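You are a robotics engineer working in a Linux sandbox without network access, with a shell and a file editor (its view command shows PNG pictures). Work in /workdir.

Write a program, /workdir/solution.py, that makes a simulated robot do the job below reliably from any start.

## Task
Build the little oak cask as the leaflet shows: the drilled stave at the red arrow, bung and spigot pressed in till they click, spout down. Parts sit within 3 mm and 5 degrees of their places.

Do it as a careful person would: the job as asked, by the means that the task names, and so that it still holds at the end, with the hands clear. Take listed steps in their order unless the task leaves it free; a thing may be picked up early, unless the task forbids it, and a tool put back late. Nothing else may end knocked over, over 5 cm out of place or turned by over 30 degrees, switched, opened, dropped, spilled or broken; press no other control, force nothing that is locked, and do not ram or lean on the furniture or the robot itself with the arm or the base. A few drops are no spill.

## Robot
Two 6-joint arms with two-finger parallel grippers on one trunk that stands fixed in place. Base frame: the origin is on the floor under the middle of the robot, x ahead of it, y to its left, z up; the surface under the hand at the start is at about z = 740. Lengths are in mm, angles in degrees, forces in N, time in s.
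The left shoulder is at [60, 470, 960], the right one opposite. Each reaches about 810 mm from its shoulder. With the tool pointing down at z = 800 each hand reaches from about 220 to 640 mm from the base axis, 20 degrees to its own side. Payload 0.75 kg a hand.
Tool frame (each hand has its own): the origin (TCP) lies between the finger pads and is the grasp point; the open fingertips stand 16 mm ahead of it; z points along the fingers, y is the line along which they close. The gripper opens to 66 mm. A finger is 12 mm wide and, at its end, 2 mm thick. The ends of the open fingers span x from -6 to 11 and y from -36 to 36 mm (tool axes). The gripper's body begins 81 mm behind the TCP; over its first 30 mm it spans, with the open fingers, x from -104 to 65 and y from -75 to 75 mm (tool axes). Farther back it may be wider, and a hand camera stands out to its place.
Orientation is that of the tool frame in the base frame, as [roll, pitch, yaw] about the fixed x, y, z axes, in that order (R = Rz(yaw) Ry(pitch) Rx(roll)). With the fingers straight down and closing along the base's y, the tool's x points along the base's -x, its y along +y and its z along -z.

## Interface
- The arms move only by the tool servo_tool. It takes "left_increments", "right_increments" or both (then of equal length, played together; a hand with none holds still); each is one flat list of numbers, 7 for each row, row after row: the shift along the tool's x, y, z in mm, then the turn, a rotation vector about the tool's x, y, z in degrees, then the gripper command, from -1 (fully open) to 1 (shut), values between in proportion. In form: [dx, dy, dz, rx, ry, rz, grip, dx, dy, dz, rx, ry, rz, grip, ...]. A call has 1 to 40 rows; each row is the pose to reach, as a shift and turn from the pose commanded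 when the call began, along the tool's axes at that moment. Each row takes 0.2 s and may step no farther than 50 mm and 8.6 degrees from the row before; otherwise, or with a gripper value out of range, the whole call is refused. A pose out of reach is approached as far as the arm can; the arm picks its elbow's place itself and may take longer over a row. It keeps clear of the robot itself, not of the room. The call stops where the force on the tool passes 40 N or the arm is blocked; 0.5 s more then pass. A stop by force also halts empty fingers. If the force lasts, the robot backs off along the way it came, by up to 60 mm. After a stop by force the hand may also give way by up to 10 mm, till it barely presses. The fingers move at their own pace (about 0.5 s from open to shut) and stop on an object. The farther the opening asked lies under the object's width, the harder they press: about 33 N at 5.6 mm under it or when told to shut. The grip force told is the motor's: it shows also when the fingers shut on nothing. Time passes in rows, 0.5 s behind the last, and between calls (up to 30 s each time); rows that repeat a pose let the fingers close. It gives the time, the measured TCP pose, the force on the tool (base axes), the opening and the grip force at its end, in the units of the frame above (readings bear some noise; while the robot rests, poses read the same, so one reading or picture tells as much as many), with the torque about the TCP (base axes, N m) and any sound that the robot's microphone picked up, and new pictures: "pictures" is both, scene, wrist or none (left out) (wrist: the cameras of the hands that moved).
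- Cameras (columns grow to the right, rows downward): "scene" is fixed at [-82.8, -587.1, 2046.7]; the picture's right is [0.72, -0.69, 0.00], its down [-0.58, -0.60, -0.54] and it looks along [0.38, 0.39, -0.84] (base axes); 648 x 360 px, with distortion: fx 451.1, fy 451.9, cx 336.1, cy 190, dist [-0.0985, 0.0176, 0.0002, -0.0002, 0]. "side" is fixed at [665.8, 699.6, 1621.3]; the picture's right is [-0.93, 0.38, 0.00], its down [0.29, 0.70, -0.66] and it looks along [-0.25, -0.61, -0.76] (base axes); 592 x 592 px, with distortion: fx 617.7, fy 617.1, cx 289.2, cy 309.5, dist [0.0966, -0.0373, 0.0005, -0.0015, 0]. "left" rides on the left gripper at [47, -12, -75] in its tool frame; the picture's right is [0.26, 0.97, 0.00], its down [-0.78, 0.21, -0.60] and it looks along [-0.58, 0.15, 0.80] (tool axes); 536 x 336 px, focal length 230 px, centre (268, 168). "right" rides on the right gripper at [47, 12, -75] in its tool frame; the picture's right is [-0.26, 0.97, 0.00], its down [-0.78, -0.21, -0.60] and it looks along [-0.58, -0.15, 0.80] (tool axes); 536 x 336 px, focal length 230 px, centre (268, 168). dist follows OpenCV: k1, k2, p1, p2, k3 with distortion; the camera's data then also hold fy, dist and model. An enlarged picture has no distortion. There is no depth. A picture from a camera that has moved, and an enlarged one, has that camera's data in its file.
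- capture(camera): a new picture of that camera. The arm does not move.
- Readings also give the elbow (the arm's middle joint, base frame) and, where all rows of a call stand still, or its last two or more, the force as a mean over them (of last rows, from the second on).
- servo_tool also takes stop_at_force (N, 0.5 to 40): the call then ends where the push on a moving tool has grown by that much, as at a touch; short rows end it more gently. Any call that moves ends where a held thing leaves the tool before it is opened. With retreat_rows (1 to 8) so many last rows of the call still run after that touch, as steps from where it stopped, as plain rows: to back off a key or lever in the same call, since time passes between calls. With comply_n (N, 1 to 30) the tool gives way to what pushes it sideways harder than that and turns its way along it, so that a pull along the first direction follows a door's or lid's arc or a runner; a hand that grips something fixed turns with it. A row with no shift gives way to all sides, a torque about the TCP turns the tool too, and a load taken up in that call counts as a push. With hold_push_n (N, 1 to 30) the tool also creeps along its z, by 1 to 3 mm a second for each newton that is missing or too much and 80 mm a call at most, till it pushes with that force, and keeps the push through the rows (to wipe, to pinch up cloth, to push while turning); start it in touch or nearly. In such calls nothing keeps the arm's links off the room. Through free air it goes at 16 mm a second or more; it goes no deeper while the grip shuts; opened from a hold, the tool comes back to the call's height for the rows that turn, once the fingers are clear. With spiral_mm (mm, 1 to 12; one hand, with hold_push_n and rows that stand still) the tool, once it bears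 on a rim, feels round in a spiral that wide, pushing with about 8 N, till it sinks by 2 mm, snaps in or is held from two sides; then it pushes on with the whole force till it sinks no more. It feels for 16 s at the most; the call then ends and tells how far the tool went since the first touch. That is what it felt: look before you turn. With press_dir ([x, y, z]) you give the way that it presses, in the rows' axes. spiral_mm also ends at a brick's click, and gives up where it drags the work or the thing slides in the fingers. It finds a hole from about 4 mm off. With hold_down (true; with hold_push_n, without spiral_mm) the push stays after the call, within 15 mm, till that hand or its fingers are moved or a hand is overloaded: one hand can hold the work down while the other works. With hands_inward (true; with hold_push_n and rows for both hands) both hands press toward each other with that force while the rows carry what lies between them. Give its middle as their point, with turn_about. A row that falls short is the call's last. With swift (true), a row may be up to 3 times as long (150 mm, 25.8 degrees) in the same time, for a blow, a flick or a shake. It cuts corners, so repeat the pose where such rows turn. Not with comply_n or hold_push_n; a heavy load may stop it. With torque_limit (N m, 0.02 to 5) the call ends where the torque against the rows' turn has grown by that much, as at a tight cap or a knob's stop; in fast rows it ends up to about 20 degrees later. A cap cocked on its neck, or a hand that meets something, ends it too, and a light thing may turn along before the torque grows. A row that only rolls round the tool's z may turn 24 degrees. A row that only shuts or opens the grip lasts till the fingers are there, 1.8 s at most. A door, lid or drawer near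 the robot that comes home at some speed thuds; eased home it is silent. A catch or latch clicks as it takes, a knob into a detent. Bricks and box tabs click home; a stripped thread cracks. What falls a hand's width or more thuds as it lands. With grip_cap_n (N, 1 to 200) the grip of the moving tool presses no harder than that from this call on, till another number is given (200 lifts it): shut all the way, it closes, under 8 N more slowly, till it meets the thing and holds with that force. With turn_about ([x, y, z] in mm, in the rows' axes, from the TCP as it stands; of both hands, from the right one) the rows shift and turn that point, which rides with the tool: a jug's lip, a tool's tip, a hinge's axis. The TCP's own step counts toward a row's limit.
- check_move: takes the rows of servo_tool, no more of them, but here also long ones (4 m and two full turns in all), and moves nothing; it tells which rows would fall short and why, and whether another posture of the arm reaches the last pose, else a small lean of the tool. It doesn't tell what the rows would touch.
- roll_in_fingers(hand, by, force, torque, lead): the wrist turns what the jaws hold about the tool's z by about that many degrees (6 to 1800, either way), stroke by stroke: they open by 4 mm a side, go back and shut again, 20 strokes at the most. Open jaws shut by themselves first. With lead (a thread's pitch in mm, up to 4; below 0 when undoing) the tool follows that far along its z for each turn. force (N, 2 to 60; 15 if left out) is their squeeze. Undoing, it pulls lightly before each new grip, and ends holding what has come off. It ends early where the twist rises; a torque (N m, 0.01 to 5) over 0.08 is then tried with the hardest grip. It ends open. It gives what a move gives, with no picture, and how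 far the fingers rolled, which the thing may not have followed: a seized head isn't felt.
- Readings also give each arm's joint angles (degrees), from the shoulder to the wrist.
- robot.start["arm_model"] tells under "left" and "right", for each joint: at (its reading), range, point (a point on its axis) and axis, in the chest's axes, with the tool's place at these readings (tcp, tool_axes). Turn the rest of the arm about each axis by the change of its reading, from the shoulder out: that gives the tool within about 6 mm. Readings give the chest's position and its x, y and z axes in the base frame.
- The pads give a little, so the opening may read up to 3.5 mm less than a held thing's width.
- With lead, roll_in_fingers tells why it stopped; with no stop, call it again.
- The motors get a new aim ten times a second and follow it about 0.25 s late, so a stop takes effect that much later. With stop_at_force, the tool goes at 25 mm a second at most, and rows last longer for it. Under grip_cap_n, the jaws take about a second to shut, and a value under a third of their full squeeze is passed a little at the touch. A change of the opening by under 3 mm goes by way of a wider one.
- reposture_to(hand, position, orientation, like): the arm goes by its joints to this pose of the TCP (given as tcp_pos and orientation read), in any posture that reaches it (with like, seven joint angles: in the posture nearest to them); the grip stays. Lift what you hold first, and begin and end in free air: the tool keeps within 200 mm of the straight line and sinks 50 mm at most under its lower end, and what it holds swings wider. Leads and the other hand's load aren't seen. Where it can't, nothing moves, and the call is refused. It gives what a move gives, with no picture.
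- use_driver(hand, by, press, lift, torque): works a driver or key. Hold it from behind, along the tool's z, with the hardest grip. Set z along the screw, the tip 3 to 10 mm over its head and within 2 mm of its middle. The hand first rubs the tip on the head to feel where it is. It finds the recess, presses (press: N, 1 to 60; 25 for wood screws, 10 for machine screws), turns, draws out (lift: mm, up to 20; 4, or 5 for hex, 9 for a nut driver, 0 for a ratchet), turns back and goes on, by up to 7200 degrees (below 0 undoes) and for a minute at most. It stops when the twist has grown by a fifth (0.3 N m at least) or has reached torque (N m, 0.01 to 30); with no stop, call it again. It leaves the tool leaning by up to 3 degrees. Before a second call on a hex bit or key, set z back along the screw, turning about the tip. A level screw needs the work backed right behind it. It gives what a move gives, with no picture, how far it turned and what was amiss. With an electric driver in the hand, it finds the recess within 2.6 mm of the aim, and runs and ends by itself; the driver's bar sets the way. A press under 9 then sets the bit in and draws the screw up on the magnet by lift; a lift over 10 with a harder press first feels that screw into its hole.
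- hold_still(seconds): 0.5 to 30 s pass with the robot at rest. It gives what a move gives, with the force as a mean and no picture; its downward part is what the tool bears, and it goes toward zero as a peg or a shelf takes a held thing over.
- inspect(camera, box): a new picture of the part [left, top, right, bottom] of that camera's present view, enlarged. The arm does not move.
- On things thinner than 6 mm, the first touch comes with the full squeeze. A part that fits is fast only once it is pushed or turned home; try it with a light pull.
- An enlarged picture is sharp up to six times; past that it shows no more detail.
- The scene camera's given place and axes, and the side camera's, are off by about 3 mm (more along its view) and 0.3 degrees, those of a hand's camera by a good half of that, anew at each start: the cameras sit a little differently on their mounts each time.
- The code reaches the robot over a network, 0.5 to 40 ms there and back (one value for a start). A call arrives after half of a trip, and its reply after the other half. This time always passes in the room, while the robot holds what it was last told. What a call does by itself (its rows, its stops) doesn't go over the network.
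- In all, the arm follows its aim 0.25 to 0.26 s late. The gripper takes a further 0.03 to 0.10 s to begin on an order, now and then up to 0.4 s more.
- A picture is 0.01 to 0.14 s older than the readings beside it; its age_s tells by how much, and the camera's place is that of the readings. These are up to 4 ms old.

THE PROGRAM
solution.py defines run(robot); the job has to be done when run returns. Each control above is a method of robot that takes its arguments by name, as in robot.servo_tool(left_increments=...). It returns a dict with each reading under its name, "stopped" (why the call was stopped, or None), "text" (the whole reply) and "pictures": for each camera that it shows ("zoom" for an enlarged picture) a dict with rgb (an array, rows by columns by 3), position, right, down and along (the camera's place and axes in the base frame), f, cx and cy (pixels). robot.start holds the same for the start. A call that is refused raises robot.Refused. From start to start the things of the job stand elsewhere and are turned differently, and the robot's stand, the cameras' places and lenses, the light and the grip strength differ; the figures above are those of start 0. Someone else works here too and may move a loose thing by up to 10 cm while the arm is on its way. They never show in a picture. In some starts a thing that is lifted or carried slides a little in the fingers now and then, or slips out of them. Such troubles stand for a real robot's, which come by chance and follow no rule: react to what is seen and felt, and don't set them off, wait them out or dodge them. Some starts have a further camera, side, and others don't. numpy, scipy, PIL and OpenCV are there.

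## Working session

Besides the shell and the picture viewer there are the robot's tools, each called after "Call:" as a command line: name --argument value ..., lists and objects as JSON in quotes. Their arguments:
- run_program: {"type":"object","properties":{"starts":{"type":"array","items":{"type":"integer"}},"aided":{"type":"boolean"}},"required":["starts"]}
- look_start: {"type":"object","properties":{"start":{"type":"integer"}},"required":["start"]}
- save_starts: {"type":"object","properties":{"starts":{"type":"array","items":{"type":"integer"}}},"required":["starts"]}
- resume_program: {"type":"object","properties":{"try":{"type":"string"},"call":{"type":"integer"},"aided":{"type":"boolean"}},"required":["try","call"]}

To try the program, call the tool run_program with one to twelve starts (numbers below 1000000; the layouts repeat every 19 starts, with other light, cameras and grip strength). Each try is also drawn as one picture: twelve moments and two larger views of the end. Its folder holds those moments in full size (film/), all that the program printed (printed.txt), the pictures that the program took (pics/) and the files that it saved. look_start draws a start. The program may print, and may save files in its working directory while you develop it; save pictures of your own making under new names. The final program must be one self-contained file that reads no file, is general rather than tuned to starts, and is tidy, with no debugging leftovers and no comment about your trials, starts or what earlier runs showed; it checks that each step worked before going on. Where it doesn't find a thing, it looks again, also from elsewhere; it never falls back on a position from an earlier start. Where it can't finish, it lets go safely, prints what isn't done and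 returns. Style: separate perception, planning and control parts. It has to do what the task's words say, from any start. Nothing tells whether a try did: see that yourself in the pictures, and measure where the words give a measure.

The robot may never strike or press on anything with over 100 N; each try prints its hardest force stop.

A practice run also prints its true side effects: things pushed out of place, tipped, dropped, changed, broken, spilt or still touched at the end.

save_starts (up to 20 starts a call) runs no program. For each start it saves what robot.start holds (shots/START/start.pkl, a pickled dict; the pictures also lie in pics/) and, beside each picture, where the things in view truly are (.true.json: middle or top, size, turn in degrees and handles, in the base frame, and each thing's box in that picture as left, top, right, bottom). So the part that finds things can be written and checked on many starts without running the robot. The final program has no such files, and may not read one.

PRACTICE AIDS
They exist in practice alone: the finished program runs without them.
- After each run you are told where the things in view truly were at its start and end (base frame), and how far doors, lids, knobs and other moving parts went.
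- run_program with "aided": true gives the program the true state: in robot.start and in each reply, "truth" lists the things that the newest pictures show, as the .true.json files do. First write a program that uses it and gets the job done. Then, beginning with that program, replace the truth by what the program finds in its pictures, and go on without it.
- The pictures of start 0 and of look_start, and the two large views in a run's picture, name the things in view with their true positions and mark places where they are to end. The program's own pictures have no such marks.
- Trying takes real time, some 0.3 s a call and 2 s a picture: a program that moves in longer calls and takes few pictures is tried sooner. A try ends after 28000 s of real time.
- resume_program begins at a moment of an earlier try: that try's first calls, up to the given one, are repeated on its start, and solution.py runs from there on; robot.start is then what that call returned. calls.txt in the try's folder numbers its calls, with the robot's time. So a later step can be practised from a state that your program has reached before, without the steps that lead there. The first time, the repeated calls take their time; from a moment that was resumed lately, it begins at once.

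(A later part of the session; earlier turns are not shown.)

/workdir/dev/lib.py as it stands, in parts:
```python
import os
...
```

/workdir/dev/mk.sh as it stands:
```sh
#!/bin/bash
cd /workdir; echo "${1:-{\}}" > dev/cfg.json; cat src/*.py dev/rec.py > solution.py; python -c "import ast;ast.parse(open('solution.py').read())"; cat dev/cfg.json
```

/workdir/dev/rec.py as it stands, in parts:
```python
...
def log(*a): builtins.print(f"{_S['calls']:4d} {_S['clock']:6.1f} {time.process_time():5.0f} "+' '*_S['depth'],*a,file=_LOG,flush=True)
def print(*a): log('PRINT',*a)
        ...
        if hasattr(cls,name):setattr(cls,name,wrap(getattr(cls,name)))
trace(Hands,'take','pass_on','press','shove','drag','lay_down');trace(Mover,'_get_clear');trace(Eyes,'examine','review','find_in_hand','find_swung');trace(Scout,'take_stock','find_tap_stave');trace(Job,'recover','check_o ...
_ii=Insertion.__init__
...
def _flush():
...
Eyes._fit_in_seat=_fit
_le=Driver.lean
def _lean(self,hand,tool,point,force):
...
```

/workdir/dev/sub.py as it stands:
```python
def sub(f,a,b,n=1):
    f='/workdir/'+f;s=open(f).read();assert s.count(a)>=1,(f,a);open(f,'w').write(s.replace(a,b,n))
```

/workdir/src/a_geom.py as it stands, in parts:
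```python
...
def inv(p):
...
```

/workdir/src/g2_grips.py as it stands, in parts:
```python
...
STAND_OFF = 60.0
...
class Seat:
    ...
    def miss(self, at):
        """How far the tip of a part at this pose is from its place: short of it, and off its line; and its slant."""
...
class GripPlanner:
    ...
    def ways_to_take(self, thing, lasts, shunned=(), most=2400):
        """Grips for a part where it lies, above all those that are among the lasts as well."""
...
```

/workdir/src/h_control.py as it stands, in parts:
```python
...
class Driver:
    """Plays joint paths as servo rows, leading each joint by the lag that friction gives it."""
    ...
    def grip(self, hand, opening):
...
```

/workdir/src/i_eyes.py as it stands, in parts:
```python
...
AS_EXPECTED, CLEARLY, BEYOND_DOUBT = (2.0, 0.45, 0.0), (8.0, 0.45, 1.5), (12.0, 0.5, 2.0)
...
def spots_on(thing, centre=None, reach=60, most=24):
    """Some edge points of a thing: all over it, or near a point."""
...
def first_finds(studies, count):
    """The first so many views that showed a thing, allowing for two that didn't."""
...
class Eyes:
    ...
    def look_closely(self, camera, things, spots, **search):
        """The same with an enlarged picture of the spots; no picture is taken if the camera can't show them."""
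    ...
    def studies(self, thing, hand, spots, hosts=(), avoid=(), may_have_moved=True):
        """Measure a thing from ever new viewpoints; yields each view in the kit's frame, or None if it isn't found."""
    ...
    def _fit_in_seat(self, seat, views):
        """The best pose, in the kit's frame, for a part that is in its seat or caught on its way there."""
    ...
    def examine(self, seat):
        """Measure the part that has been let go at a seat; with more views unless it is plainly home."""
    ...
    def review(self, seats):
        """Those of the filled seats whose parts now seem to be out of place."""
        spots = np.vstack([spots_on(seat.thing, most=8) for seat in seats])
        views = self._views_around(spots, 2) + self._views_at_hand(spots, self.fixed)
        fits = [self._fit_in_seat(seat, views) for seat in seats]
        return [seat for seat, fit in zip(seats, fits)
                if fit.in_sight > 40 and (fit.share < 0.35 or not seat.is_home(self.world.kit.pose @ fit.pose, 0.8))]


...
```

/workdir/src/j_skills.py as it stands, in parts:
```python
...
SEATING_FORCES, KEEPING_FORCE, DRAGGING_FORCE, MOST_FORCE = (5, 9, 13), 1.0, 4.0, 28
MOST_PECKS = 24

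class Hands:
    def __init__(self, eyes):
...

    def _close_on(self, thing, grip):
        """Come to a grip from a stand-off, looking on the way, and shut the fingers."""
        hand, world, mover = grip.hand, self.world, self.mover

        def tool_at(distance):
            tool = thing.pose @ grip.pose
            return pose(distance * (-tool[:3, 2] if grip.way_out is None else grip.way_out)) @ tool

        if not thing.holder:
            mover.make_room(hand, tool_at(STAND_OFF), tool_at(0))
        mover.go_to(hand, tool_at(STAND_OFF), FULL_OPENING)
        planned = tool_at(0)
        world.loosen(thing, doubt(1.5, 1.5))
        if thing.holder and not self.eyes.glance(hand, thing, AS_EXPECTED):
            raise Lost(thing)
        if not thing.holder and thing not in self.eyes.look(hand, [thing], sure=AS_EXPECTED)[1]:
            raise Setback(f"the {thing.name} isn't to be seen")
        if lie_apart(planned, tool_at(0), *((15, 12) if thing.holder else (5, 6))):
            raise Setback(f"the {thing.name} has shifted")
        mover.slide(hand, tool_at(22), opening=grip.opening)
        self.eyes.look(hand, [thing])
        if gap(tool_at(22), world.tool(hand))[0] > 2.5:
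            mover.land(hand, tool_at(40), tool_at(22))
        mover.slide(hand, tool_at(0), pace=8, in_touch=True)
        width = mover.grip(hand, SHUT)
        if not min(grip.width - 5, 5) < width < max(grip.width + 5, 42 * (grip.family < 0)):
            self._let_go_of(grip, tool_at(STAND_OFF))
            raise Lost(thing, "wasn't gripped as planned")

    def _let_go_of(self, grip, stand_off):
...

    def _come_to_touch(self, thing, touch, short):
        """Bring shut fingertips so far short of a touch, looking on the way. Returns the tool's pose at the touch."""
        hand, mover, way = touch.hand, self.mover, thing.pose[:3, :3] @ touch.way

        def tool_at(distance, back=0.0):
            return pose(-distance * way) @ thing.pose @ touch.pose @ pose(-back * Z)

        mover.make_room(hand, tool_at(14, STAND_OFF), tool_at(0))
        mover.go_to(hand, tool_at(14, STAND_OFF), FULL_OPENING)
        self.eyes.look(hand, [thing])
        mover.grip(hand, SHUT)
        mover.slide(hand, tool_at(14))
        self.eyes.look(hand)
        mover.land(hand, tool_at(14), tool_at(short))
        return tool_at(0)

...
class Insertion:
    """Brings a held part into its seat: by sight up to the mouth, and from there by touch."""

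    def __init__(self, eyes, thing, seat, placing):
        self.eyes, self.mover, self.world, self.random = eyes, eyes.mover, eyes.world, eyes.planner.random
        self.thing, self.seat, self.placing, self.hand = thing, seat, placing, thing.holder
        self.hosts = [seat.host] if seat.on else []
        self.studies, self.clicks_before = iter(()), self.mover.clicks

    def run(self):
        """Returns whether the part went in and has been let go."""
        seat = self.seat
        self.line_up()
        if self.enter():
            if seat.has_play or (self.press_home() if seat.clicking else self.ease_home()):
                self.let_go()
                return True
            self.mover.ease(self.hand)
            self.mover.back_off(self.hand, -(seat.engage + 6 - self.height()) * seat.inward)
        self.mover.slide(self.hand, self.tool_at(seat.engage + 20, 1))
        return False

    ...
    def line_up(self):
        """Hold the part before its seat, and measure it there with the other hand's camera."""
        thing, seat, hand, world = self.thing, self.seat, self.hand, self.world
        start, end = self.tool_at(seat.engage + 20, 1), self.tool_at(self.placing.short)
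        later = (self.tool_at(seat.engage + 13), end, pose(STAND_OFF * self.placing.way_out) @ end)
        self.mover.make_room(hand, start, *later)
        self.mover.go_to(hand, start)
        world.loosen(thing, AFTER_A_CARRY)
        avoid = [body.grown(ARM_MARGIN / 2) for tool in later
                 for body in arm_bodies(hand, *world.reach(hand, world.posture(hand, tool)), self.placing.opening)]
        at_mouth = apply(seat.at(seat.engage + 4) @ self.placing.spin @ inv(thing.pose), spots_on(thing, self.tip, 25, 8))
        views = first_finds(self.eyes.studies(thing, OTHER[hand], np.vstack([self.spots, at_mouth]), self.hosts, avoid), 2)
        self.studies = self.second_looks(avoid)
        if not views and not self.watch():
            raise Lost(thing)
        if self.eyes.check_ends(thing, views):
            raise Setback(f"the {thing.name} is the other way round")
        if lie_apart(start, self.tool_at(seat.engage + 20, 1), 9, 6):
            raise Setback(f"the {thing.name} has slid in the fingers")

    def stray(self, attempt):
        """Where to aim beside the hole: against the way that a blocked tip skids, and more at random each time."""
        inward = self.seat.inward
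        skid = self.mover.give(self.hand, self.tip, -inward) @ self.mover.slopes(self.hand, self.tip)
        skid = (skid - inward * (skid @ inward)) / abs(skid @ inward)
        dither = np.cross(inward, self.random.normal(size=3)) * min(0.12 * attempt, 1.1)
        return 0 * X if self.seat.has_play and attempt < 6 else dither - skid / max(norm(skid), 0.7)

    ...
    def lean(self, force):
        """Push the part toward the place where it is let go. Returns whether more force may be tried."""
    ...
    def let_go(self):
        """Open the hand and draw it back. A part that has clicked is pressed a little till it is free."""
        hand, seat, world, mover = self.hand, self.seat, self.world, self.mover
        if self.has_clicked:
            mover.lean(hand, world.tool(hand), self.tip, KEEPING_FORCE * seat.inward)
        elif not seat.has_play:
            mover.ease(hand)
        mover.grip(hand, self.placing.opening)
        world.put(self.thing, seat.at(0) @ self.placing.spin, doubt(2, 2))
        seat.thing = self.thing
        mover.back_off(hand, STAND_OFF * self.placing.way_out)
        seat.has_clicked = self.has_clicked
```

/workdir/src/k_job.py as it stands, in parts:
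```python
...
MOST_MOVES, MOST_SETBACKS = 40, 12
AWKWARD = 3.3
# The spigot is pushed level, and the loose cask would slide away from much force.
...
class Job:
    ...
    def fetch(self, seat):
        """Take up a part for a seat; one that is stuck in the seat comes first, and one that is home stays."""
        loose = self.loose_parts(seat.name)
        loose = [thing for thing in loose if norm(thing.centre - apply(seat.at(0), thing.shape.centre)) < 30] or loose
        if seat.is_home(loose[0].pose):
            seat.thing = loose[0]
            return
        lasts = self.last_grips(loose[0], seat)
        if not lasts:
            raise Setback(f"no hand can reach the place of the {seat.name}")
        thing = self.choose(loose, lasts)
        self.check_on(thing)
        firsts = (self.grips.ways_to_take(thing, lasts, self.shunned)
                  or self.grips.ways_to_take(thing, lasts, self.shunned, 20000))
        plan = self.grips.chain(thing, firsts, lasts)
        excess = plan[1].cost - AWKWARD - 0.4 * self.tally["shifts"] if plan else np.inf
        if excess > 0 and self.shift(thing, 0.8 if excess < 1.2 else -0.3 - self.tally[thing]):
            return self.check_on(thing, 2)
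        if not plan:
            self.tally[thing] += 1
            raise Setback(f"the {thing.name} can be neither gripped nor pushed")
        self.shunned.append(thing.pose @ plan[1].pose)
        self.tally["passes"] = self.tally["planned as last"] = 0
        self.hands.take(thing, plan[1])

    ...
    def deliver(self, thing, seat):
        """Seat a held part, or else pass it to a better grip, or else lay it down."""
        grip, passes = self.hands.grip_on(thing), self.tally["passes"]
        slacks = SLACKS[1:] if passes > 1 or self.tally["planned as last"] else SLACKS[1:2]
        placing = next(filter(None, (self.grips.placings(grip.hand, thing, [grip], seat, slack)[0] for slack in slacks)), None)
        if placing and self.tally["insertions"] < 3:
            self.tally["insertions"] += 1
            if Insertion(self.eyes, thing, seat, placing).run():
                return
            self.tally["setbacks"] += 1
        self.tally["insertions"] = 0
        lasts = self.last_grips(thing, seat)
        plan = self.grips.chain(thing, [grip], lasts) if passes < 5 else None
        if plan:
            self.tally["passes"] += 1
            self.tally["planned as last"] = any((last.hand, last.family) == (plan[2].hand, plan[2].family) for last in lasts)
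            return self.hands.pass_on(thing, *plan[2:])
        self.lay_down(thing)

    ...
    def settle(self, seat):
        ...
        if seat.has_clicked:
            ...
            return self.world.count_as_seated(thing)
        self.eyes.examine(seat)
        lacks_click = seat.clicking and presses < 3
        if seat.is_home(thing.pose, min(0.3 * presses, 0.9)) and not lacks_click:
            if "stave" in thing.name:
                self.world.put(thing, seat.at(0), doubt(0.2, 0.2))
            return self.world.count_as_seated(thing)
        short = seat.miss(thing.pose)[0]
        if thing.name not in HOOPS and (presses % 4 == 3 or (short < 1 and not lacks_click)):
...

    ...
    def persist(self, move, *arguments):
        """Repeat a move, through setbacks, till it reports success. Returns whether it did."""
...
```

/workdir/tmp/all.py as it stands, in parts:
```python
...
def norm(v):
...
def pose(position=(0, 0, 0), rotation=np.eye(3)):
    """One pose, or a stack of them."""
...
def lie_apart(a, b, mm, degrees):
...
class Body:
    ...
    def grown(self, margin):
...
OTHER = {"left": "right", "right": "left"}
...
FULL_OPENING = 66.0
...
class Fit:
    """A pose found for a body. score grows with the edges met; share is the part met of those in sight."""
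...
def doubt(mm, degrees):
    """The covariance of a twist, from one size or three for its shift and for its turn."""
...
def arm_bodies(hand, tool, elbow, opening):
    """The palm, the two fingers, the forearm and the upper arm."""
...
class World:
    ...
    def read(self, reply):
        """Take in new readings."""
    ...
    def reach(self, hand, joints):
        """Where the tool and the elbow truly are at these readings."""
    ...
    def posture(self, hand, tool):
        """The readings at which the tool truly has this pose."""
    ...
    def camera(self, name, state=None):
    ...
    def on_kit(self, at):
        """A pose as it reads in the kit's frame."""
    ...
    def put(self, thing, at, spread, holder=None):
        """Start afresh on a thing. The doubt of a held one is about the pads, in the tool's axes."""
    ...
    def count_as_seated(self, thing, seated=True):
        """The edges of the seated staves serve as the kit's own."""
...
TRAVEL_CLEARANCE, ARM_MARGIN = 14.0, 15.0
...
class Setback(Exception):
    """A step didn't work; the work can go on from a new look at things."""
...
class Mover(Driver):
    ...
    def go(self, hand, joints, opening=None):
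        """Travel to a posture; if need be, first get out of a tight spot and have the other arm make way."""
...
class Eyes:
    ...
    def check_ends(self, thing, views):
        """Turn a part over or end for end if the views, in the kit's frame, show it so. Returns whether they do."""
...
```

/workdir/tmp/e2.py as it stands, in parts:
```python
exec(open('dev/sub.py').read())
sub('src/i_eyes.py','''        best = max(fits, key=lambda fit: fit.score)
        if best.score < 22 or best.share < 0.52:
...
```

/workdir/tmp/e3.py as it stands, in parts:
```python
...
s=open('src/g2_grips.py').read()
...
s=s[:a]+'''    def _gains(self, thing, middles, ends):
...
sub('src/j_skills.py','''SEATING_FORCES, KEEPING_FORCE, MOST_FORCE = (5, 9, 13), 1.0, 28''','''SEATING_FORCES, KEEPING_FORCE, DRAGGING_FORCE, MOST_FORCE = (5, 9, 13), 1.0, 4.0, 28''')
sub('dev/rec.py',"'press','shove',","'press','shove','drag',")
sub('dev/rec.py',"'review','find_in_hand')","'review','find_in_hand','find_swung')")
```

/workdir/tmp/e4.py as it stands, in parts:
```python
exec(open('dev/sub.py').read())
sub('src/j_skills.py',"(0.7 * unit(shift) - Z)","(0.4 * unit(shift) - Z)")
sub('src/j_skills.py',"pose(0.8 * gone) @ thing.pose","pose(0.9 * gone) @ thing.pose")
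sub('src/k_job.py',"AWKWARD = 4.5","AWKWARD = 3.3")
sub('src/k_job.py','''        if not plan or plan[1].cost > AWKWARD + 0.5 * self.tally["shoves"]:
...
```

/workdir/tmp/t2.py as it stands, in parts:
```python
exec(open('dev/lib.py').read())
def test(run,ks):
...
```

```bash
cd /workdir; cat > tmp/e5.py <<'EOF'
exec(open('dev/sub.py').read())
sub('src/j_skills.py','''    def run(self):
        """Returns whether the part went in and has been let go."""
        seat = self.seat
        self.line_up()
''','''    def run(self, has_failed_before):
        """Returns whether the part went in and has been let go."""
        seat = self.seat
        views = self.line_up()
        if (has_failed_before or seat.clicking) and self.eyes.check_ends(self.thing, views):
            raise Setback(f"the {self.thing.name} is the other way round")
''')
sub('src/j_skills.py','''        if self.eyes.check_ends(thing, views):
            raise Setback(f"the {thing.name} is the other way round")
        if lie_apart(start, self.tool_at(seat.engage + 20, 1), 9, 6):
            raise Setback(f"the {thing.name} has slid in the fingers")
''','''        if lie_apart(start, self.tool_at(seat.engage + 20, 1), 9, 6):
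            raise Setback(f"the {thing.name} has slid in the fingers")
        return views
''')
sub('src/j_skills.py','''"""Hold the part before its seat, and measure it there with the other hand's camera."""''','''"""Hold the part before its seat, and measure it there with the other hand's camera. Returns the views."""''')
sub('src/k_job.py','''            if Insertion(self.eyes, thing, seat, placing).run():
                return
            self.tally["setbacks"] += 1
''','''            if Insertion(self.eyes, thing, seat, placing).run(self.tally["misfits"] > 0):
                return
            self.tally.update(("misfits", "setbacks"))
''')
EOF
python tmp/e5.py; ls runs/024_start39 | grep -v "^v\|^ck"; p(){ awk -v a=$2 -v b=$3 '$1>=a && $1<=b' runs/024_start$1/log.txt | grep -vE " v[0-9]+ " | cut -c1-150; }; p 39 979 1004; p 39 865 899 | tail -22;  p 25 737 761 | grep -E "inser|pre|miss|etback"
```

```text
calls.txt
film
film.png
log.txt
moves.txt
paths.txt
pics
printed.txt
solution.py
start.pkl
 979 2056.8   539  == CK lid S(0) seated 14
 979 2056.8   539  insertion lid@[  22. -228.   -1.] S(0) P(c1.4,s0,o52) G(right,w40,o66,c0.0,f-1,p[ 0. -1. 20.],y[ 0.89 -0.46 -0.  ],z[ 0.32  0.63 -0
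 988 2090.0   541  hover .
 989 2092.2   541   pre [1.48 0.75 1.03] tip [-0.4  -0.64  1.48] rot [-0.96  0.39] sd 1.53
 993 2092.2   542   miss [0.76 1.53 0.66] tip [-0.76  1.33  0.76] rot [-0.56  0.37] sd 0.31
 994 2094.4   542  pre [1.67 0.37 0.38] tip [-0.17  0.32  1.67] rot [ 0.24 -0.3 ] sd 2.32
 998 2094.4   543  miss [0.96 0.47 0.45] tip [0.16 0.44 0.96] rot [ 0.29 -0.35] sd 0.32
 999 2098.3   543  grip right 51.5 -> 51.5 F [-5.6, -7.2, -1.1]
1000 2100.7   543  == CK lid S(0) seated 14
1000 2100.7   543  examine S(0)
1004 2100.7   545   miss fit lid 4 views 286/0.56/932 [-0.17  1.19  0.47] home
1004 2100.7   545  == CK bung S(0) seated 15
1004 2100.7   550  check_on bung@[-123.  187.  -25.]
 865 1883.1   486  == CK iron hoop S(0) seated 11
 865 1883.1   486  insertion iron hoop@[  32. -424.   13.] S(0) P(c1.6,s121.30000000000001,o15) G(right,w3,o66,c0.0,f-1,p[33. 53. 21.],y[0.58 0.81 0.0
 873 1901.8   488  hover .
 874 1904.6   488   pre [127.27   1.89   0.58] tip [  1.86  -0.34 127.27] rot [-0.11  0.64] sd 1.51
 877 1904.6   489   miss [127.33   1.9    0.54] tip [  1.89  -0.1  127.33] rot [-0.03  0.6 ] sd 0.36
 878 1906.5   489  pre [117.76   2.47   0.66] tip [  1.69  -1.8  117.76] rot [-0.17  0.71] sd 2.3
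 882 1906.5   490  miss [117.37   2.46   0.6 ] tip [  1.5   -1.95 117.37] rot [-0.27  0.62] sd 0.26
 883 1909.4   490  hover .
 884 1912.4   490   pre [137.69   0.49   0.24] tip [  0.49   0.03 137.69] rot [-0.21 -0.16] sd 1.72
 888 1912.4   491   miss [137.45   0.48   0.13] tip [  0.46   0.15 137.45] rot [-0.1  -0.09] sd 0.26
 889 1915.5   491  pre [123.63   1.04   0.37] tip [  0.9   -0.52 123.63] rot [ 0.13 -0.39] sd 2.28
 893 1915.5   492  miss [123.19   0.52   0.27] tip [  0.22  -0.47 123.19] rot [ 0.21 -0.21] sd 0.27
 894 1918.0   492  TEXT heard: thud
 894 1918.0   492  grip right 14.9 -> 15.6 F [2.5, 2.9, 1.3]
 895 1920.6   492  == CK iron hoop S(0) seated 11
 895 1920.6   492  examine S(0)
 899 1920.6   498   miss fit iron hoop 4 views 35/0.57/115 [0.1  1.06 1.58] home
 899 1920.6   498  == CK steel hoop S(0) seated 12
 899 1920.6   503  check_on steel hoop@[-166. -196.  -31.]
 737 1595.2   358  insertion stave@[-124.  -37.  179.] S(-108) P(c0.6,s0,o24) G(left,w12,o66,c0.0,f-1,p[ -2.  -1. 134.],y[ 1.   -0.02  0.01],z[ 0.02  
 745 1621.5   362  PRINT Setback: the stave has slid in the fingers.
 745 1621.5   362  insertion stave@[-21. -65. 100.] S(-108) P(c1.0,s0,o24) G(left,w12,o66,c0.0,f-1,p[ -2.  -3. 131.],y[ 0.99  0.1  -0.01],z[-0.06  0.5
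 753 1638.9   365  PRINT Setback: the stave has slid in the fingers.
 753 1638.9   365  insertion stave@[-27. -67. 103.] S(-108) P(c0.7,s0,o24) G(left,w12,o66,c0.0,f-1,p[ -1.   1. 132.],y[ 1.   -0.    0.04],z[ 0.03  0.5
 760 1655.6   368  PRINT Setback: the stave has slid in the fingers.
```

View /workdir/runs/024_start39/film.png

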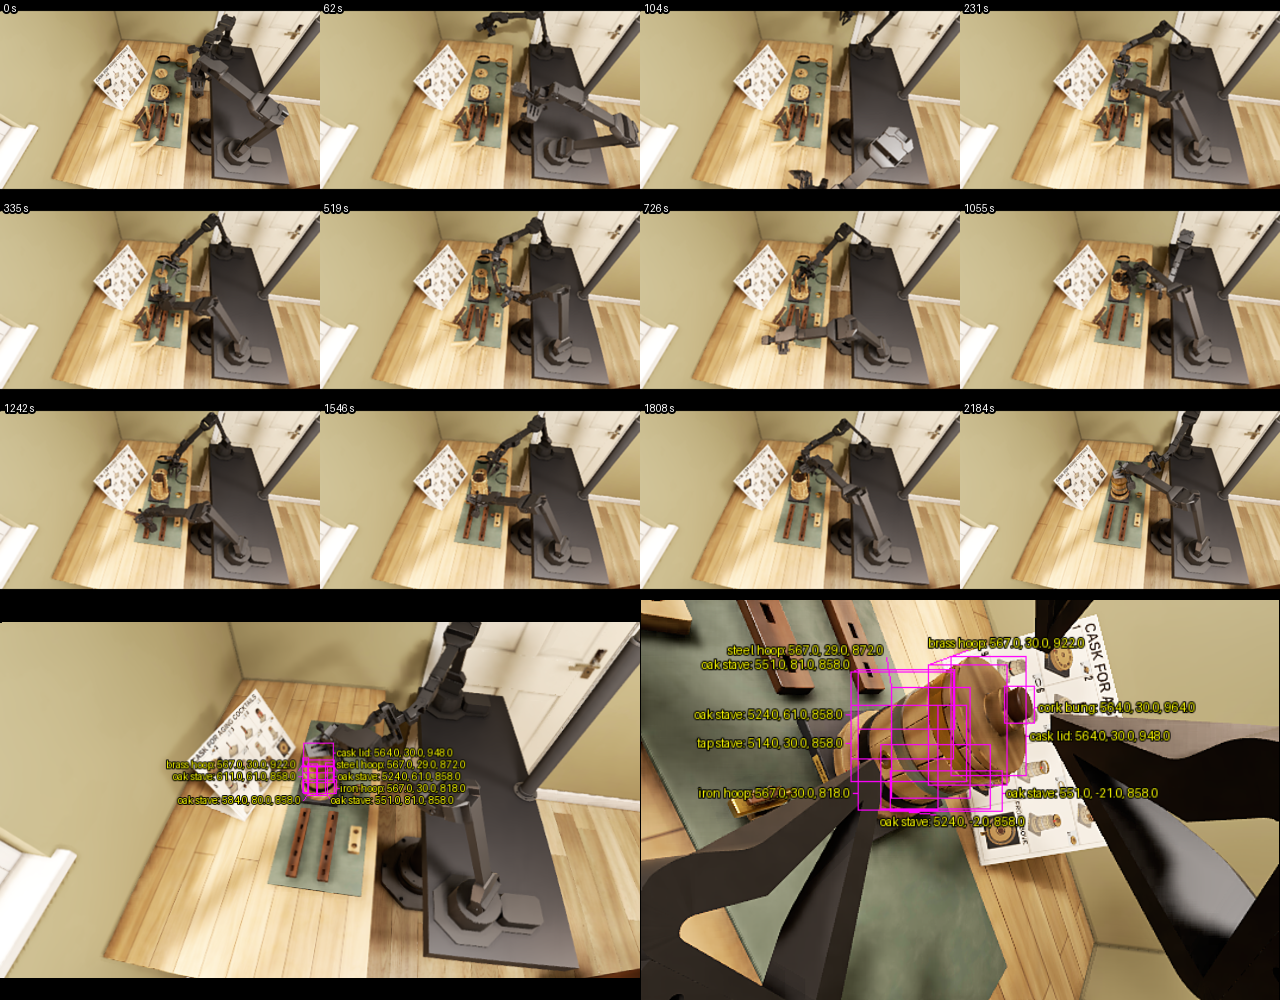

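```bash
cd /workdir; sed -n 119,197p src/g2_grips.py; sed -n 73,86p src/c_kit.py; sed -n 234,244p src/a_geom.py; cat > tmp/t3.py <<'EOF'
exec(open('dev/lib.py').read())
import re
for run in sorted(glob.glob('runs/024_*')):
    L=open(run+'/log.txt').read().split('\n');ks=[i for i,l in enumerate(L) if 'insertion bung' in l]
    if not ks: continue
    out=[]
    for l in L[ks[0]:]:
        m=re.search(r' v(\d+) (\w+) .*lid [0-9]',l)
        if m:
            T=pickle.load(open(f'{run}/v{int(m[1]):03d}.pkl','rb'))['things'];p=inv(T[0][1])@[p for n,p,h in T if n=='lid'][0]
            out.append('%s(%.1f,%.1f)'%(m[2][0],*p[:2,3]))
        if 'lean' in l: out.append('L'+l.split('[')[1].split()[-1][:-1] if 0 else 'L')
        if 'snap' in l: out.append('SNAP')
        if 'miss fit lid' in l: out.append(l[l.index('views'):])
        if 'CK spigot' in l: break
    print(run[-7:],' '.join(out))
EOF
timeout 100 python -u tmp/t3.py
```

```text
def hoop_kind(shape):
    """A hoop's wall is pinched from above; the fingers may lean along it, and reach a little way under the rim."""
    radius, _, height = shape.corners.max(0)
    grips = [grip for grip in grips_about([radius - 1, 0, height], X, 2.1) if grip.pose[2, 2] < -0.4]
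    for grip in grips:
        _, along, up = apply(grip.pose, FINGERS[1].solids[0].skin).T
        along = along[up < up.min() + HOOP_BITE]
        bulge = np.ptp(along) ** 2 / (8 * radius)
        grip.pose = pose([-bulge / 2, -(along.min() + along.max()) / 2, height - HOOP_BITE - up.min()]) @ grip.pose
        grip.width, grip.cost = grip.width + bulge, 0.3 * bulge
    return Kind(shape, grips, [0 * X], 15)


KINDS = {
    "stick": Kind(STICK, [grip for height in (60, 85, 108) for grip in grips_about(height * Z, Y, 17.2, (7,))
                          if height > 100 or abs(grip.pose[2, 2]) < 0.8], [90 * X], 30),
    "tap stave": Kind(TAP_STAVE, stave_grips()),
    "stave": Kind(STAVE, stave_grips()),
    **{name: hoop_kind(shape) for name, shape in HOOPS.items()},
    "lid": Kind(LID, grips_about(17.5 * Z, Y, 40, (8, 5)), [0 * X, 180 * X], 30),
    "bung": Kind(BUNG, grips_about(8 * Z, Y, 27.8, (8, 5)), [0 * X, 68 * X, 180 * X], 30),
    "spigot": Kind(SPIGOT, grips_about([-21, 0, 2], Y, 15.2, (6, 3)) + grips_about([-15, 0, 7.1], Z, 29.5, (5, 2), 1),
                   [0 * X, 90 * X, -90 * X]),
}


@dataclass(eq=False)
class Seat:
    """Where a part belongs: its pose on the kit, or on the part of another seat, and how it gets there.

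    It enters along way, with tip first, for a length of engage; before that it comes from aside.
    It may be let go short of the seat by any of shorts, and may get caught at any of perches.
    A part with play has to be centred by sight; one that clicks is pressed with one of clicking after another.
    thing is the part that has been let go here.
    """
    name: str
    kit: Thing
    goal: np.ndarray
    way: np.ndarray
    tip: np.ndarray
    engage: float
    shorts: tuple = (0,)
    perches: tuple = (0, 5)
    aside: np.ndarray = field(default_factory=lambda: 0 * X)
    on: object = None
    has_play: bool = False
    clicking: tuple = ()
    has_clicked: bool = False
    thing: Thing = None

    @property
    def host(self):
        return self.on.thing if self.on else self.kit

    @property
    def is_filled(self):
        return self.thing is not None and self.thing.seated

    @property
    def inward(self):
        """The way in, in the base frame."""
        return self.at(0)[:3, :3] @ self.way

    def at(self, height, aside=0.0):
        return self.host.pose @ self.goal @ pose(aside * self.aside - height * self.way)

    def miss(self, at):
        """How far the tip of a part at this pose is from its place: short of it, and off its line; and its slant."""
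        relative = inv(self.at(0)) @ at
        offset = apply(relative, self.tip) - self.tip
        is_round = len(KINDS[self.name].spins) > 1
        return (-offset @ self.way, norm(np.cross(offset, self.way)),
                angle(relative[:3, 2], Z) if is_round else norm(rotvec(relative)))

    def is_home(self, at, leeway=0.0):
        limits = (2.2 + leeway, 4, 2.4 + leeway) if self.name in HOOPS else (1.6 + leeway, 2.8, 3.5)
        return np.all(np.array(self.miss(at)) < limits)


def lid_shape():
    """The origin is in the underside of the rim."""
    return Shape([lathe([(43, -8), (43, 0)], 32), lathe([(55.2, 0), (55.2, 7.3)], 40),
                  lathe([(20, 7.3), (20, 23)])], [(circle(8.9, 23, 16), Z)], patches=[(circle(42, 7.3, 12), Z, 0.4)])


def bung_shape():
    """The origin is in the underside of the head."""
    return Shape([lathe([(6.9, -15), (8.5, -12.2), (8.5, 0)], 20),
                  lathe([(13.9, 0), (13.9, 11.7), (12.2, 14.1)])], spacing=2,
                 patches=[(circle(6, 14.1, 4), Z, -0.3), (circle(13.9, 6, 8), circle(1, 0, 8), -0.3),
                          (circle(8.5, -9, 8), circle(1, 0, 8), 0.3)])


        meets_wall = self.distance(points + outward + 0.02 * normal) < 0
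        drops_off = self.distance(points + outward - 0.02 * normal) > 0
        return exposed & (meets_wall | drops_off)

    def joined(self, bodies):
        """The same shape, with half of these bodies' edge points as well."""
        whole = copy.copy(self)
        for body in bodies:
            shape, back = body.shape, body.pose[:3, :3].T
            whole.points = np.vstack([whole.points, apply(body.pose, shape.points[::2])])
            whole.rounded = np.r_[whole.rounded, shape.rounded[::2]]
start35 l(0.4,-0.9) l(0.4,-0.9) l(0.4,-0.9) s(0.4,-0.9) L l(0.4,-0.9) s(0.3,-0.9) SNAP L L L views 212/0.47/957 [0.19 2.3  0.5 ] home
start36 r(-1.6,0.0) r(-1.6,-0.1) r(-1.6,-0.1) s(-1.4,-0.2) L r(-1.4,-0.2) s(-1.5,-0.1) SNAP L L L views 259/0.57/822 [1.26 2.19 0.39] home
start39 r(-0.6,-1.0) r(-0.6,-1.0) r(-0.7,-0.8) s(-0.6,-0.7) L r(-0.6,-0.5) l(-0.6,-0.6) SNAP L L L
start42 r(0.2,0.9) r(0.7,0.9) r(0.6,0.7) s(0.8,0.5) L r(0.8,0.5) s(0.9,0.5) L r(0.9,0.5) s(1.0,0.4) L r(1.0,0.4) s(1.1,0.4) L r(1.1,0.4) s(1.1,0.4) SNAP L views 256/0.51/1002 [0.4  1.22 0.63] home
start64 r(-0.3,0.7) r(-0.3,0.3) r(-0.3,0.5) s(-0.5,0.5) r(-0.4,0.7) s(-0.5,0.8) L r(-0.4,0.9) s(-0.7,1.1) l(-0.7,1.1) SNAP L L L views 164/0.49/693 [0.22 1.75 0.43] home
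start72 r(0.1,-0.5) r(0.1,-0.4) r(0.1,-0.4) s(0.1,0.3) L r(0.1,0.4) s(0.1,0.6) SNAP L L L views 214/0.47/983 [0.51 2.06 0.13] home
```

```bash
cd /workdir; cat > tmp/e6.py <<'EOF'
exec(open('dev/sub.py').read())
sub('src/g2_grips.py','''    def is_home(self, at, leeway=0.0):''','''    def is_off_centre(self, at):
        """Whether a lid is down, but near the end of its play."""
        short, aside, _ = self.miss(at)
        return self.name == "lid" and short < 2 and 1.8 < aside < 5

    def is_home(self, at, leeway=0.0):''')
sub('src/i_eyes.py','''        fits = [self._fit_in_seat(seat, views) for seat in seats]
        return [seat for seat, fit in zip(seats, fits)
                if fit.in_sight > 40 and (fit.share < 0.35 or not seat.is_home(self.world.kit.pose @ fit.pose, 0.8))]
''','''
        def is_amiss(seat):
            fit = self._fit_in_seat(seat, views)
            at = self.world.kit.pose @ fit.pose
            return fit.in_sight > 40 and (fit.share < 0.35 or not seat.is_home(at, 0.8) or seat.is_off_centre(at))

        return list(filter(is_amiss, seats))
''')
sub('src/j_skills.py','''    def _come_to_touch(self, thing, touch, short):''','''    def slide_to_middle(self, hand, seat):
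        """Centre a part that has play in its seat, and that the hand has hold of, by sight."""
        thing, world, offset = seat.thing, self.world, 0 * X
        for attempt in range(MOST_NUDGES):
            world.put(thing, pose(offset / 2) @ thing.pose, doubt([2, 2, 0.3], 0.2))
            looks = [self.eyes.look_closely(camera, [thing], spots_on(thing), sure=CLEARLY)
                     for camera in (OTHER[hand], *self.eyes.fixed)]
            offset = (seat.at(0) - thing.pose)[:3, 3] * [1, 1, 0]
            if not any(thing in found for _, found in looks) or norm(offset) < 0.8 + 0.12 * attempt:
                return
            self.mover.lean(hand, pose(offset) @ world.tool(hand), thing.centre, KEEPING_FORCE * seat.inward)

    def centre(self, seat, grip):
        """Take hold of a part in its seat, centre it and let it go again."""
        thing, tool = seat.thing, seat.thing.pose @ grip.pose
        avoid = self.arm_at(grip.hand, (tool, pose(STAND_OFF * grip.way_out) @ tool), FULL_OPENING)
        first_finds(self.eyes.studies(thing, OTHER[grip.hand], spots_on(thing), avoid=avoid), 1)
        self._close_on(thing, grip)
        try:
            self.slide_to_middle(grip.hand, seat)
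        finally:
            self._let_go_of(grip, pose(STAND_OFF * grip.way_out) @ self.world.tool(grip.hand))

    def _come_to_touch(self, thing, touch, short):''')
sub('src/j_skills.py','''    def _close_on(self, thing, grip):''','''    def arm_at(self, hand, tools, opening):
        """The room that an arm needs for these poses of its tool."""
        return [body.grown(ARM_MARGIN / 2) for tool in tools
                for body in arm_bodies(hand, *self.world.reach(hand, self.world.posture(hand, tool)), opening)]

    def _close_on(self, thing, grip):''')
sub('src/j_skills.py','''        avoid = [body.grown(ARM_MARGIN / 2) for tool in later
                 for body in arm_bodies(hand, *world.reach(hand, world.posture(hand, tool)), self.placing.opening)]
''','''        avoid = self.hands.arm_at(hand, later, self.placing.opening)
''')
sub('src/j_skills.py','''    def __init__(self, eyes, thing, seat, placing):
        self.eyes, self.mover, self.world, self.random = eyes, eyes.mover, eyes.world, eyes.planner.random
''','''    def __init__(self, hands, thing, seat, placing):
        self.hands, self.eyes, self.mover, self.world = hands, hands.eyes, hands.mover, hands.world
''')
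sub('src/j_skills.py',"self.random.normal(size=3)","self.eyes.planner.random.normal(size=3)")
sub('src/j_skills.py',"MOST_PECKS = 24","MOST_PECKS, MOST_NUDGES = 24, 7")
sub('src/j_skills.py','''        """Open the hand and draw it back. A part that has clicked is pressed a little till it is free."""
        hand, seat, world, mover = self.hand, self.seat, self.world, self.mover
        if self.has_clicked:
            mover.lean(hand, world.tool(hand), self.tip, KEEPING_FORCE * seat.inward)
''','''        """Open the hand and draw it back.

        A part that has clicked is pressed a little till it is free; if it is fast in another part,
        which the pressing has dragged aside, that one is centred again first.
        """
        hand, seat, world, mover = self.hand, self.seat, self.world, self.mover
        if self.has_clicked:
            mover.lean(hand, world.tool(hand), self.tip, KEEPING_FORCE * seat.inward)
            if seat.on:
                self.hands.slide_to_middle(hand, seat.on)
''')
sub('src/k_job.py',"Insertion(self.eyes, thing","Insertion(self.hands, thing")
sub('src/k_job.py','''        self.eyes.examine(seat)
''','''        self.eyes.examine(seat)
        if seat.is_off_centre(thing.pose) and self.tally["centrings"] < 3:
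            self.tally["centrings"] += 1
            grips = self.grips.ways_to_take(thing, [])
            if grips:
                return self.hands.centre(seat, min(grips, key=lambda grip: grip.cost))
''')
sub('dev/rec.py',"'shove','drag',","'shove','drag','centre','slide_to_middle',")
sub('dev/rec.py',"_le=Driver.lean","""_stm=Hands.slide_to_middle
def _slide_to_middle(self,hand,seat):
    _stm(self,hand,seat);_flush();log('lid at',self.world.on_kit(seat.thing.pose)[:3,3])
Hands.slide_to_middle=_slide_to_middle
_le=Driver.lean""")
EOF
python tmp/e6.py; sed -n 185,236p src/h_control.py; cat dev/mock.py | head -60
```

```text
    def go(self, hand, joints, opening=None):
        """Travel to a posture; if need be, first get out of a tight spot and have the other arm make way."""
        widest = None if opening is None else max(opening, self.world.opening[hand])
        route = self.planner.route(hand, joints, widest)
        for make_way in (self._get_clear, self._send_other_home):
            if route is None and make_way(hand):
                route = self.planner.route(hand, joints, widest)
        if route is None:
            raise Setback(f"no way for the {hand} arm")
        self.travel(hand, route, opening)

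    def make_way(self, hand):
        self._get_clear(hand)
        self._send_other_home(hand)

    def _get_clear(self, hand):
        way = self.planner.way_out(hand)
        return way is not None and self.back_off(hand, way)

    def _send_other_home(self, hand):
        other = OTHER[hand]
        route = None if self.world.held_by(other) or self.is_parked(other) else self.planner.route(other, REST[other])
        if route is not None:
            self.travel(other, route)
        return route is not None

    def travel(self, hand, route, opening=None):
        if not self.follow(hand, route, opening=opening):
            raise Setback(f"the {hand} arm was stopped on its way")
        if not self.aim_is_known[hand]:
            self.regain_aim(hand)
            self.follow(hand, route[-1])

    def go_to(self, hand, tool, opening=None):
        joints = self.world.posture(hand, tool)
        if room_to_move(joints) < -3:
            raise Setback(f"a pose is out of the {hand} arm's reach")
        self.go(hand, joints, opening)

    def is_parked(self, hand):
        return np.abs(self.world.joints[hand] - REST[hand]).max() < 2

    def park(self, hand):
        if not self.is_parked(hand):
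            self.go(hand, REST[hand])

    def make_room(self, hand, *tools):
        """Park the other arm if it would be near this one at any of these poses."""
        joints = self.world.posture(hand, np.array(tools))
        if self.planner.arm_clearance(hand, joints, self.planner.other_arm(hand), FULL_OPENING).min() < FAR:
            self.park(OTHER[hand])

# offline dry run of the whole job: ideal arms, belief = truth.  usage: mock.py layout [first seat] [press]
exec(open('/workdir/dev/lib.py').read());exec(open('/workdir/dev/fake.py').read())
import traceback
s=int(sys.argv[1]);first=int(sys.argv[2]) if len(sys.argv)>2 else 0;PRESS=len(sys.argv)>3
st=pickle.load(open(f'/workdir/shots/{s}/start.pkl','rb'))
class Mock:
    class Refused(Exception):pass
    start=st;t=0;calls=0;pics=0;width=0
    def __init__(m):
        m.q=dict(REST);m.cmd={h:forward(h,REST[h])[0] for h in HANDS};m.w={h:66. for h in HANDS}
    def reply(m):
        r=dict(stopped=None,text='',clock=m.t);m.calls+=1
        for h in HANDS:
            p=forward(h,m.q[h])[0];r.update({h+'_tcp_pos':p[:3,3],h+'_orientation':Rotation.from_matrix(p[:3,:3]).as_euler('xyz',degrees=True),h+'_gripper_width':m.w[h],h+'_force':[0,0,0]})
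        return r
    def servo_tool(m,**k):
        (key,inc),=k.items();h=key.split('_')[0];R=np.reshape(inc,(-1,7));assert len(R)<=40 and np.abs(R[:,6]).max()<=1
        P=pose(R[:,:3],rot(R[:,3:6]));mm,dg=gap(np.vstack([np.eye(4)[None],P[:-1]]),P)
        if mm.max()>50 or dg.max()>8.6:raise m.Refused(f'step {mm.max()} {dg.max()}')
        for p in P:
            a=backward(h,m.cmd[h]@p);m.q[h]=np.clip(m.q[h],a-FRICTION_LAG,a+FRICTION_LAG)
        m.cmd[h]=m.cmd[h]@P[-1];m.t+=.2*len(R)+.5;o=(1-R[-1,6])*33
        m.w[h]=o if o>1 else (m.w[h] if J.world.held_by(h) else m.width);return m.reply()
    def reposture_to(m,hand,**k):m.cmd[hand]=forward(hand,m.q[hand])[0];return m.reply()
robot=Mock();J=Job(robot);w=J.world;f=fake_world(s);w.kit.anchor=f.kit.anchor;w.read(robot.reply());J.mover.aim=dict(w.joints)
for t in f.things[1:]:w.add(t.name,t.shape,t.pose,doubt(1,1))
if not w.named('bung'):w.add('bung',BUNG,w.kit.pose@HOMES['bung'],doubt(1,1))
J.planner.unseen_height=12
def pic(self,c,around=None):robot.pics+=1;return self.outlook(c)
Driver.picture=pic
World.measure=lambda self,name,view,thing,*a,**k:Fit(thing.pose,doubt(.2,.2),50,.7,100,50)
World.doubt_between=lambda *a:.3
def locate(views,body,*a,**k):return Fit(body.pose,doubt(.2,.2),50-body.pose[2,3]*.001,.7,100,50)
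Eyes.check_ends=lambda *a:False
done=set()
def fis(self,seat,views):
    h=0
    if PRESS and seat not in done and not seat.is_filled:
        h=seat.perches[1] if seat.name not in HOOPS else seat.engage-(150-73 if seat.name=='iron hoop' else 150-123.3 if seat.name=='steel hoop' else 8)
    return Fit(w.on_kit(seat.at(h)),doubt(.2,.2),50,.7,100)
Eyes._fit_in_seat=fis
_c=Hands._close_on
def c(self,thing,grip):
    robot.width=grip.width-1;print(f'   grip {grip.hand} c{grip.cost:.1f} f{grip.family} w{grip.width:.0f}',end='');return _c(self,thing,grip)
Hands._close_on=c
_p=Hands.press
def p(self,thing,touch,*a):
    robot.width=0;print(f'   push {touch.hand}',end='');done.update(x for x in J.seats if x.thing is thing);return _p(self,thing,touch,*a)
Hands.press=p
_i=Insertion.run
def i(self):print(f'   insert {self.hand} c{self.placing.cost:.1f} s{self.placing.short:.1f} o{self.placing.opening:.0f} tilt{angle(self.tool_at(0)[:3,2],-Z):.0f}',end='');return _i(self)
Insertion.run=i
_l=Driver.lean
def l(self,hand,tool,point,force):
    r=_l(self,hand,tool,point,0*force);self.clicks+=norm(force)>6.5;return r
Driver.lean=l
_ff=first_finds
def first_finds(s,n):
    r=_ff(s,n)
    if len(r)<n:print(f' [views {len(r)}/{n}]',end='')
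```

```bash
cd /workdir; sed -i 's/^def i(self):print/def i(self,*a):print/; s/return _i(self)$/return _i(self,*a)/' dev/mock.py; p(){ awk -v a=$2 -v b=$3 '$1>=a && $1<=b' runs/024_start$1/log.txt | cut -c1-140; }; p 25 735 760 | grep " v[0-9]"; (timeout 280 python -u dev/mock.py 14 11 2>&1 | tail -8 | cut -c1-200) & (timeout 280 python -u dev/mock.py 14 0 2>&1 | head -12 | cut -c1-250); wait
```

```text
 736 1595.2   358   v358 right f230 | kit 98/0.54/98 d1.7,0.2 | stave 34/0.63/22 d2.0,1.9
 737 1595.2   358  v359 left f230 | kit 22/0.63/22 d3.5,0.3 | stave 6/0.55/7 d0.4,0.4
 741 1614.2   360  v360 right f230 | kit 118/0.58/118 d1.4,0.2 | stave 49/0.51/2 d3.5,1.7
 742 1614.2   360  v361 right f383 | kit 116/0.57/116 d0.2,0.0 | stave 50/0.52/49 d0.2,0.5
 744 1621.5   361  v362 right f230 | kit 107/0.48/107 d1.2,0.2 | stave NO 12/0.35/10 | stave 36/0.54/9 d4.2,4.1
 745 1621.5   362  v363 right f593 | kit 54/0.44/55 d0.4,0.1 | stave 45/0.58/45 d0.2,1.9
 748 1628.3   363  v364 right f230 | kit 105/0.48/105 d0.6,0.1 | stave 40/0.61/18 d2.7,0.4
 749 1628.3   364  v365 right f594 | kit 100/0.49/100 d0.5,0.1 | stave 23/0.48/23 d0.7,1.7
 752 1638.9   364  v366 right f230 | kit 95/0.55/95 d1.5,0.3 | stave NO 3/0.31/3 | stave 52/0.75/46 d7.5,6.1
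 753 1638.9   365  v367 right f608 | kit 82/0.54/82 d0.2,0.0 | stave 70/0.73/70 d1.1,2.0
 756 1649.2   367  v368 right f230 | kit 77/0.50/78 d2.0,0.4 | stave NO 27/0.51/1 | stave 33/0.56/6 d4.0,8.4
 757 1649.2   367  v369 right f485 | kit 74/0.51/70 d1.1,0.2 | stave 22/0.51/7 d1.5,1.8
 759 1655.6   368  v370 right f230 | kit 59/0.41/59 d1.8,0.3 | stave 38/0.60/38 d0.7,1.6
 760 1655.6   368  v371 right f394 | kit 103/0.49/103 d0.4,0.0 | stave 38/0.56/37 d1.0,0.6
11 iron hoop   grip right c0.4 f15 w3   insert right c1.4 s121.3 o16 tilt45 | True cpu 5 sim 35
12 steel hoop   grip right c0.2 f5 w3   insert right c2.4 s70.3 o15 tilt30 | True cpu 8 sim 39
13 brass hoop   grip right c0.2 f12 w3   insert right c1.8 s15.0 o15 tilt30 | True cpu 8 sim 48
14 lid   grip right c0.0 f30 w40   insert right c0.1 s0.0 o52 tilt45 | True cpu 10 sim 47
15 bung   grip left c0.0 f68 w28   insert left c0.3 s0.0 o40 tilt75 | True cpu 10 sim 43
16 spigot   grip right c0.1 f34 w15   insert right c0.2 s0.0 o28 tilt60 | True cpu 5 sim 46
sim 297 calls 107 pics 89 cpu 50
0 stick   grip left c0.0 f13 w17   insert left c0.3 s0.0 o30 tilt45 | True cpu 3 sim 47
1 tap stave   grip left c0.5 f408 w9   grip right c0.4 f168 w36   insert right c0.2 s0.0 o49 tilt60 | True cpu 9 sim 67
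2 stave   grip left c0.0 f269 w12   grip right c5.8 f121 w15   grip left c3.8 f602 w31   insert left c1.9 s7.0 o44 tilt60 | True cpu 12 sim 78
3 stave   grip left c0.0 f416 w9   grip right c2.5 f118 w15   grip left c0.5 f258 w12   insert left c0.4 s0.0 o25 tilt75 | True cpu 14 sim 75
4 stave   grip left c0.0 f140 w15   grip right c0.5 f347 w12   insert right c0.5 s0.0 o25 tilt45 | True cpu 13 sim 66
5 stave   grip left c0.6 f-1 w36   grip right c2.3 f413 w9   grip left c0.3 f128 w15   insert left c0.2 s0.0 o27 tilt75 | True cpu 24 sim 82
6 stave   grip left c1.3 f-1 w33   grip right c0.4 f137 w15   insert right c0.3 s0.0 o27 tilt75 | True cpu 20 sim 80
7 stave   grip left c0.2 f176 w36   grip right c2.5 f536 w9   insert right c1.8 s0.0 o22 tilt45 | True cpu 12 sim 53
8 stave   grip left c0.2 f385 w34   grip right c5.7 f179 w36   grip left c3.3 f258 w12   grip right c1.3 f548 w9   insert right c0.6 s0.0 o22 tilt45 | True cpu 26 sim 118
9 stave   grip left c0.9 f-1 w34   grip right c6.1 f127 w15   grip left c4.7 f389 w34   grip right c2.1 f537 w9   insert right c1.3 s0.0 o22 tilt30 | True cpu 49 sim 182
10 stave   grip left c2.3 f-1 w34   grip right c4.7 f581 w33   insert right c4.2 s7.0 o45 tilt45 | True cpu 34 sim 105
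11 iron hoop   grip right c0.4 f15 w3   insert right c1.4 s121.3 o16 tilt45 | True cpu 4 sim 37
```

```bash
cd /workdir; cat > tmp/e7.py <<'EOF'
exec(open('dev/sub.py').read())
sub('src/k_job.py','''        excess = plan[1].cost - AWKWARD - 0.4 * self.tally["shifts"] if plan else np.inf
''','''        bearable = (AWKWARD_FOR_A_STAVE if "stave" in thing.name else AWKWARD) + 0.4 * self.tally["shifts"]
        excess = plan[1].cost - bearable if plan else np.inf
''')
sub('src/k_job.py',"AWKWARD = 3.3","AWKWARD, AWKWARD_FOR_A_STAVE = 4.5, 3.3")
EOF
python tmp/e7.py; cat > tmp/t4.py <<'EOF'
exec(open('dev/mock.py').read().split('import traceback')[0]);sys.argv=['',"4","14"]
src=open('dev/mock.py').read();exec(src)
seat=J.seats[14];J.world.put(seat.thing,pose([2.4,0,0])@seat.at(0),doubt(.3,.3));J.world.count_as_seated(seat.thing,False)
Eyes._fit_in_seat=lambda self,seat,views:Fit(w.on_kit(seat.thing.pose),doubt(.2,.2),50,.7,100)
print(J.persist(J.advance,seat),J.tally,seat.miss(seat.thing.pose))
EOF
timeout 280 python -u tmp/t4.py 2>&1 | tail -8 | cut -c1-250; mkdir -p old/src14; cp src/* old/src14/; dev/mk.sh '{"limit":9000}'; rm -rf runs/02[12]_*/v*.pkl runs/01*/pics; df -h . | tail -1
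```

```text
14 lid   grip right c0.0 f8 w40   insert right c0.1 s0.0 o52 tilt45 | True cpu 7 sim 48
15 bung   grip left c0.0 f68 w28   insert left c0.2 s0.0 o40 tilt75 | True cpu 11 sim 61
16 spigot   grip left c0.2 f42 w15   insert left c0.2 s0.0 o28 tilt30 | True cpu 5 sim 47
sim 189 calls 65 pics 44 cpu 27
   grip left c0.0 f8 w40True Counter({'centrings': 1}) (np.float64(0.0), np.float64(0.6000000000000227), np.float64(0.0))
{"limit":9000}
/dev/vda        252G  8.1G   74G  10% /
```

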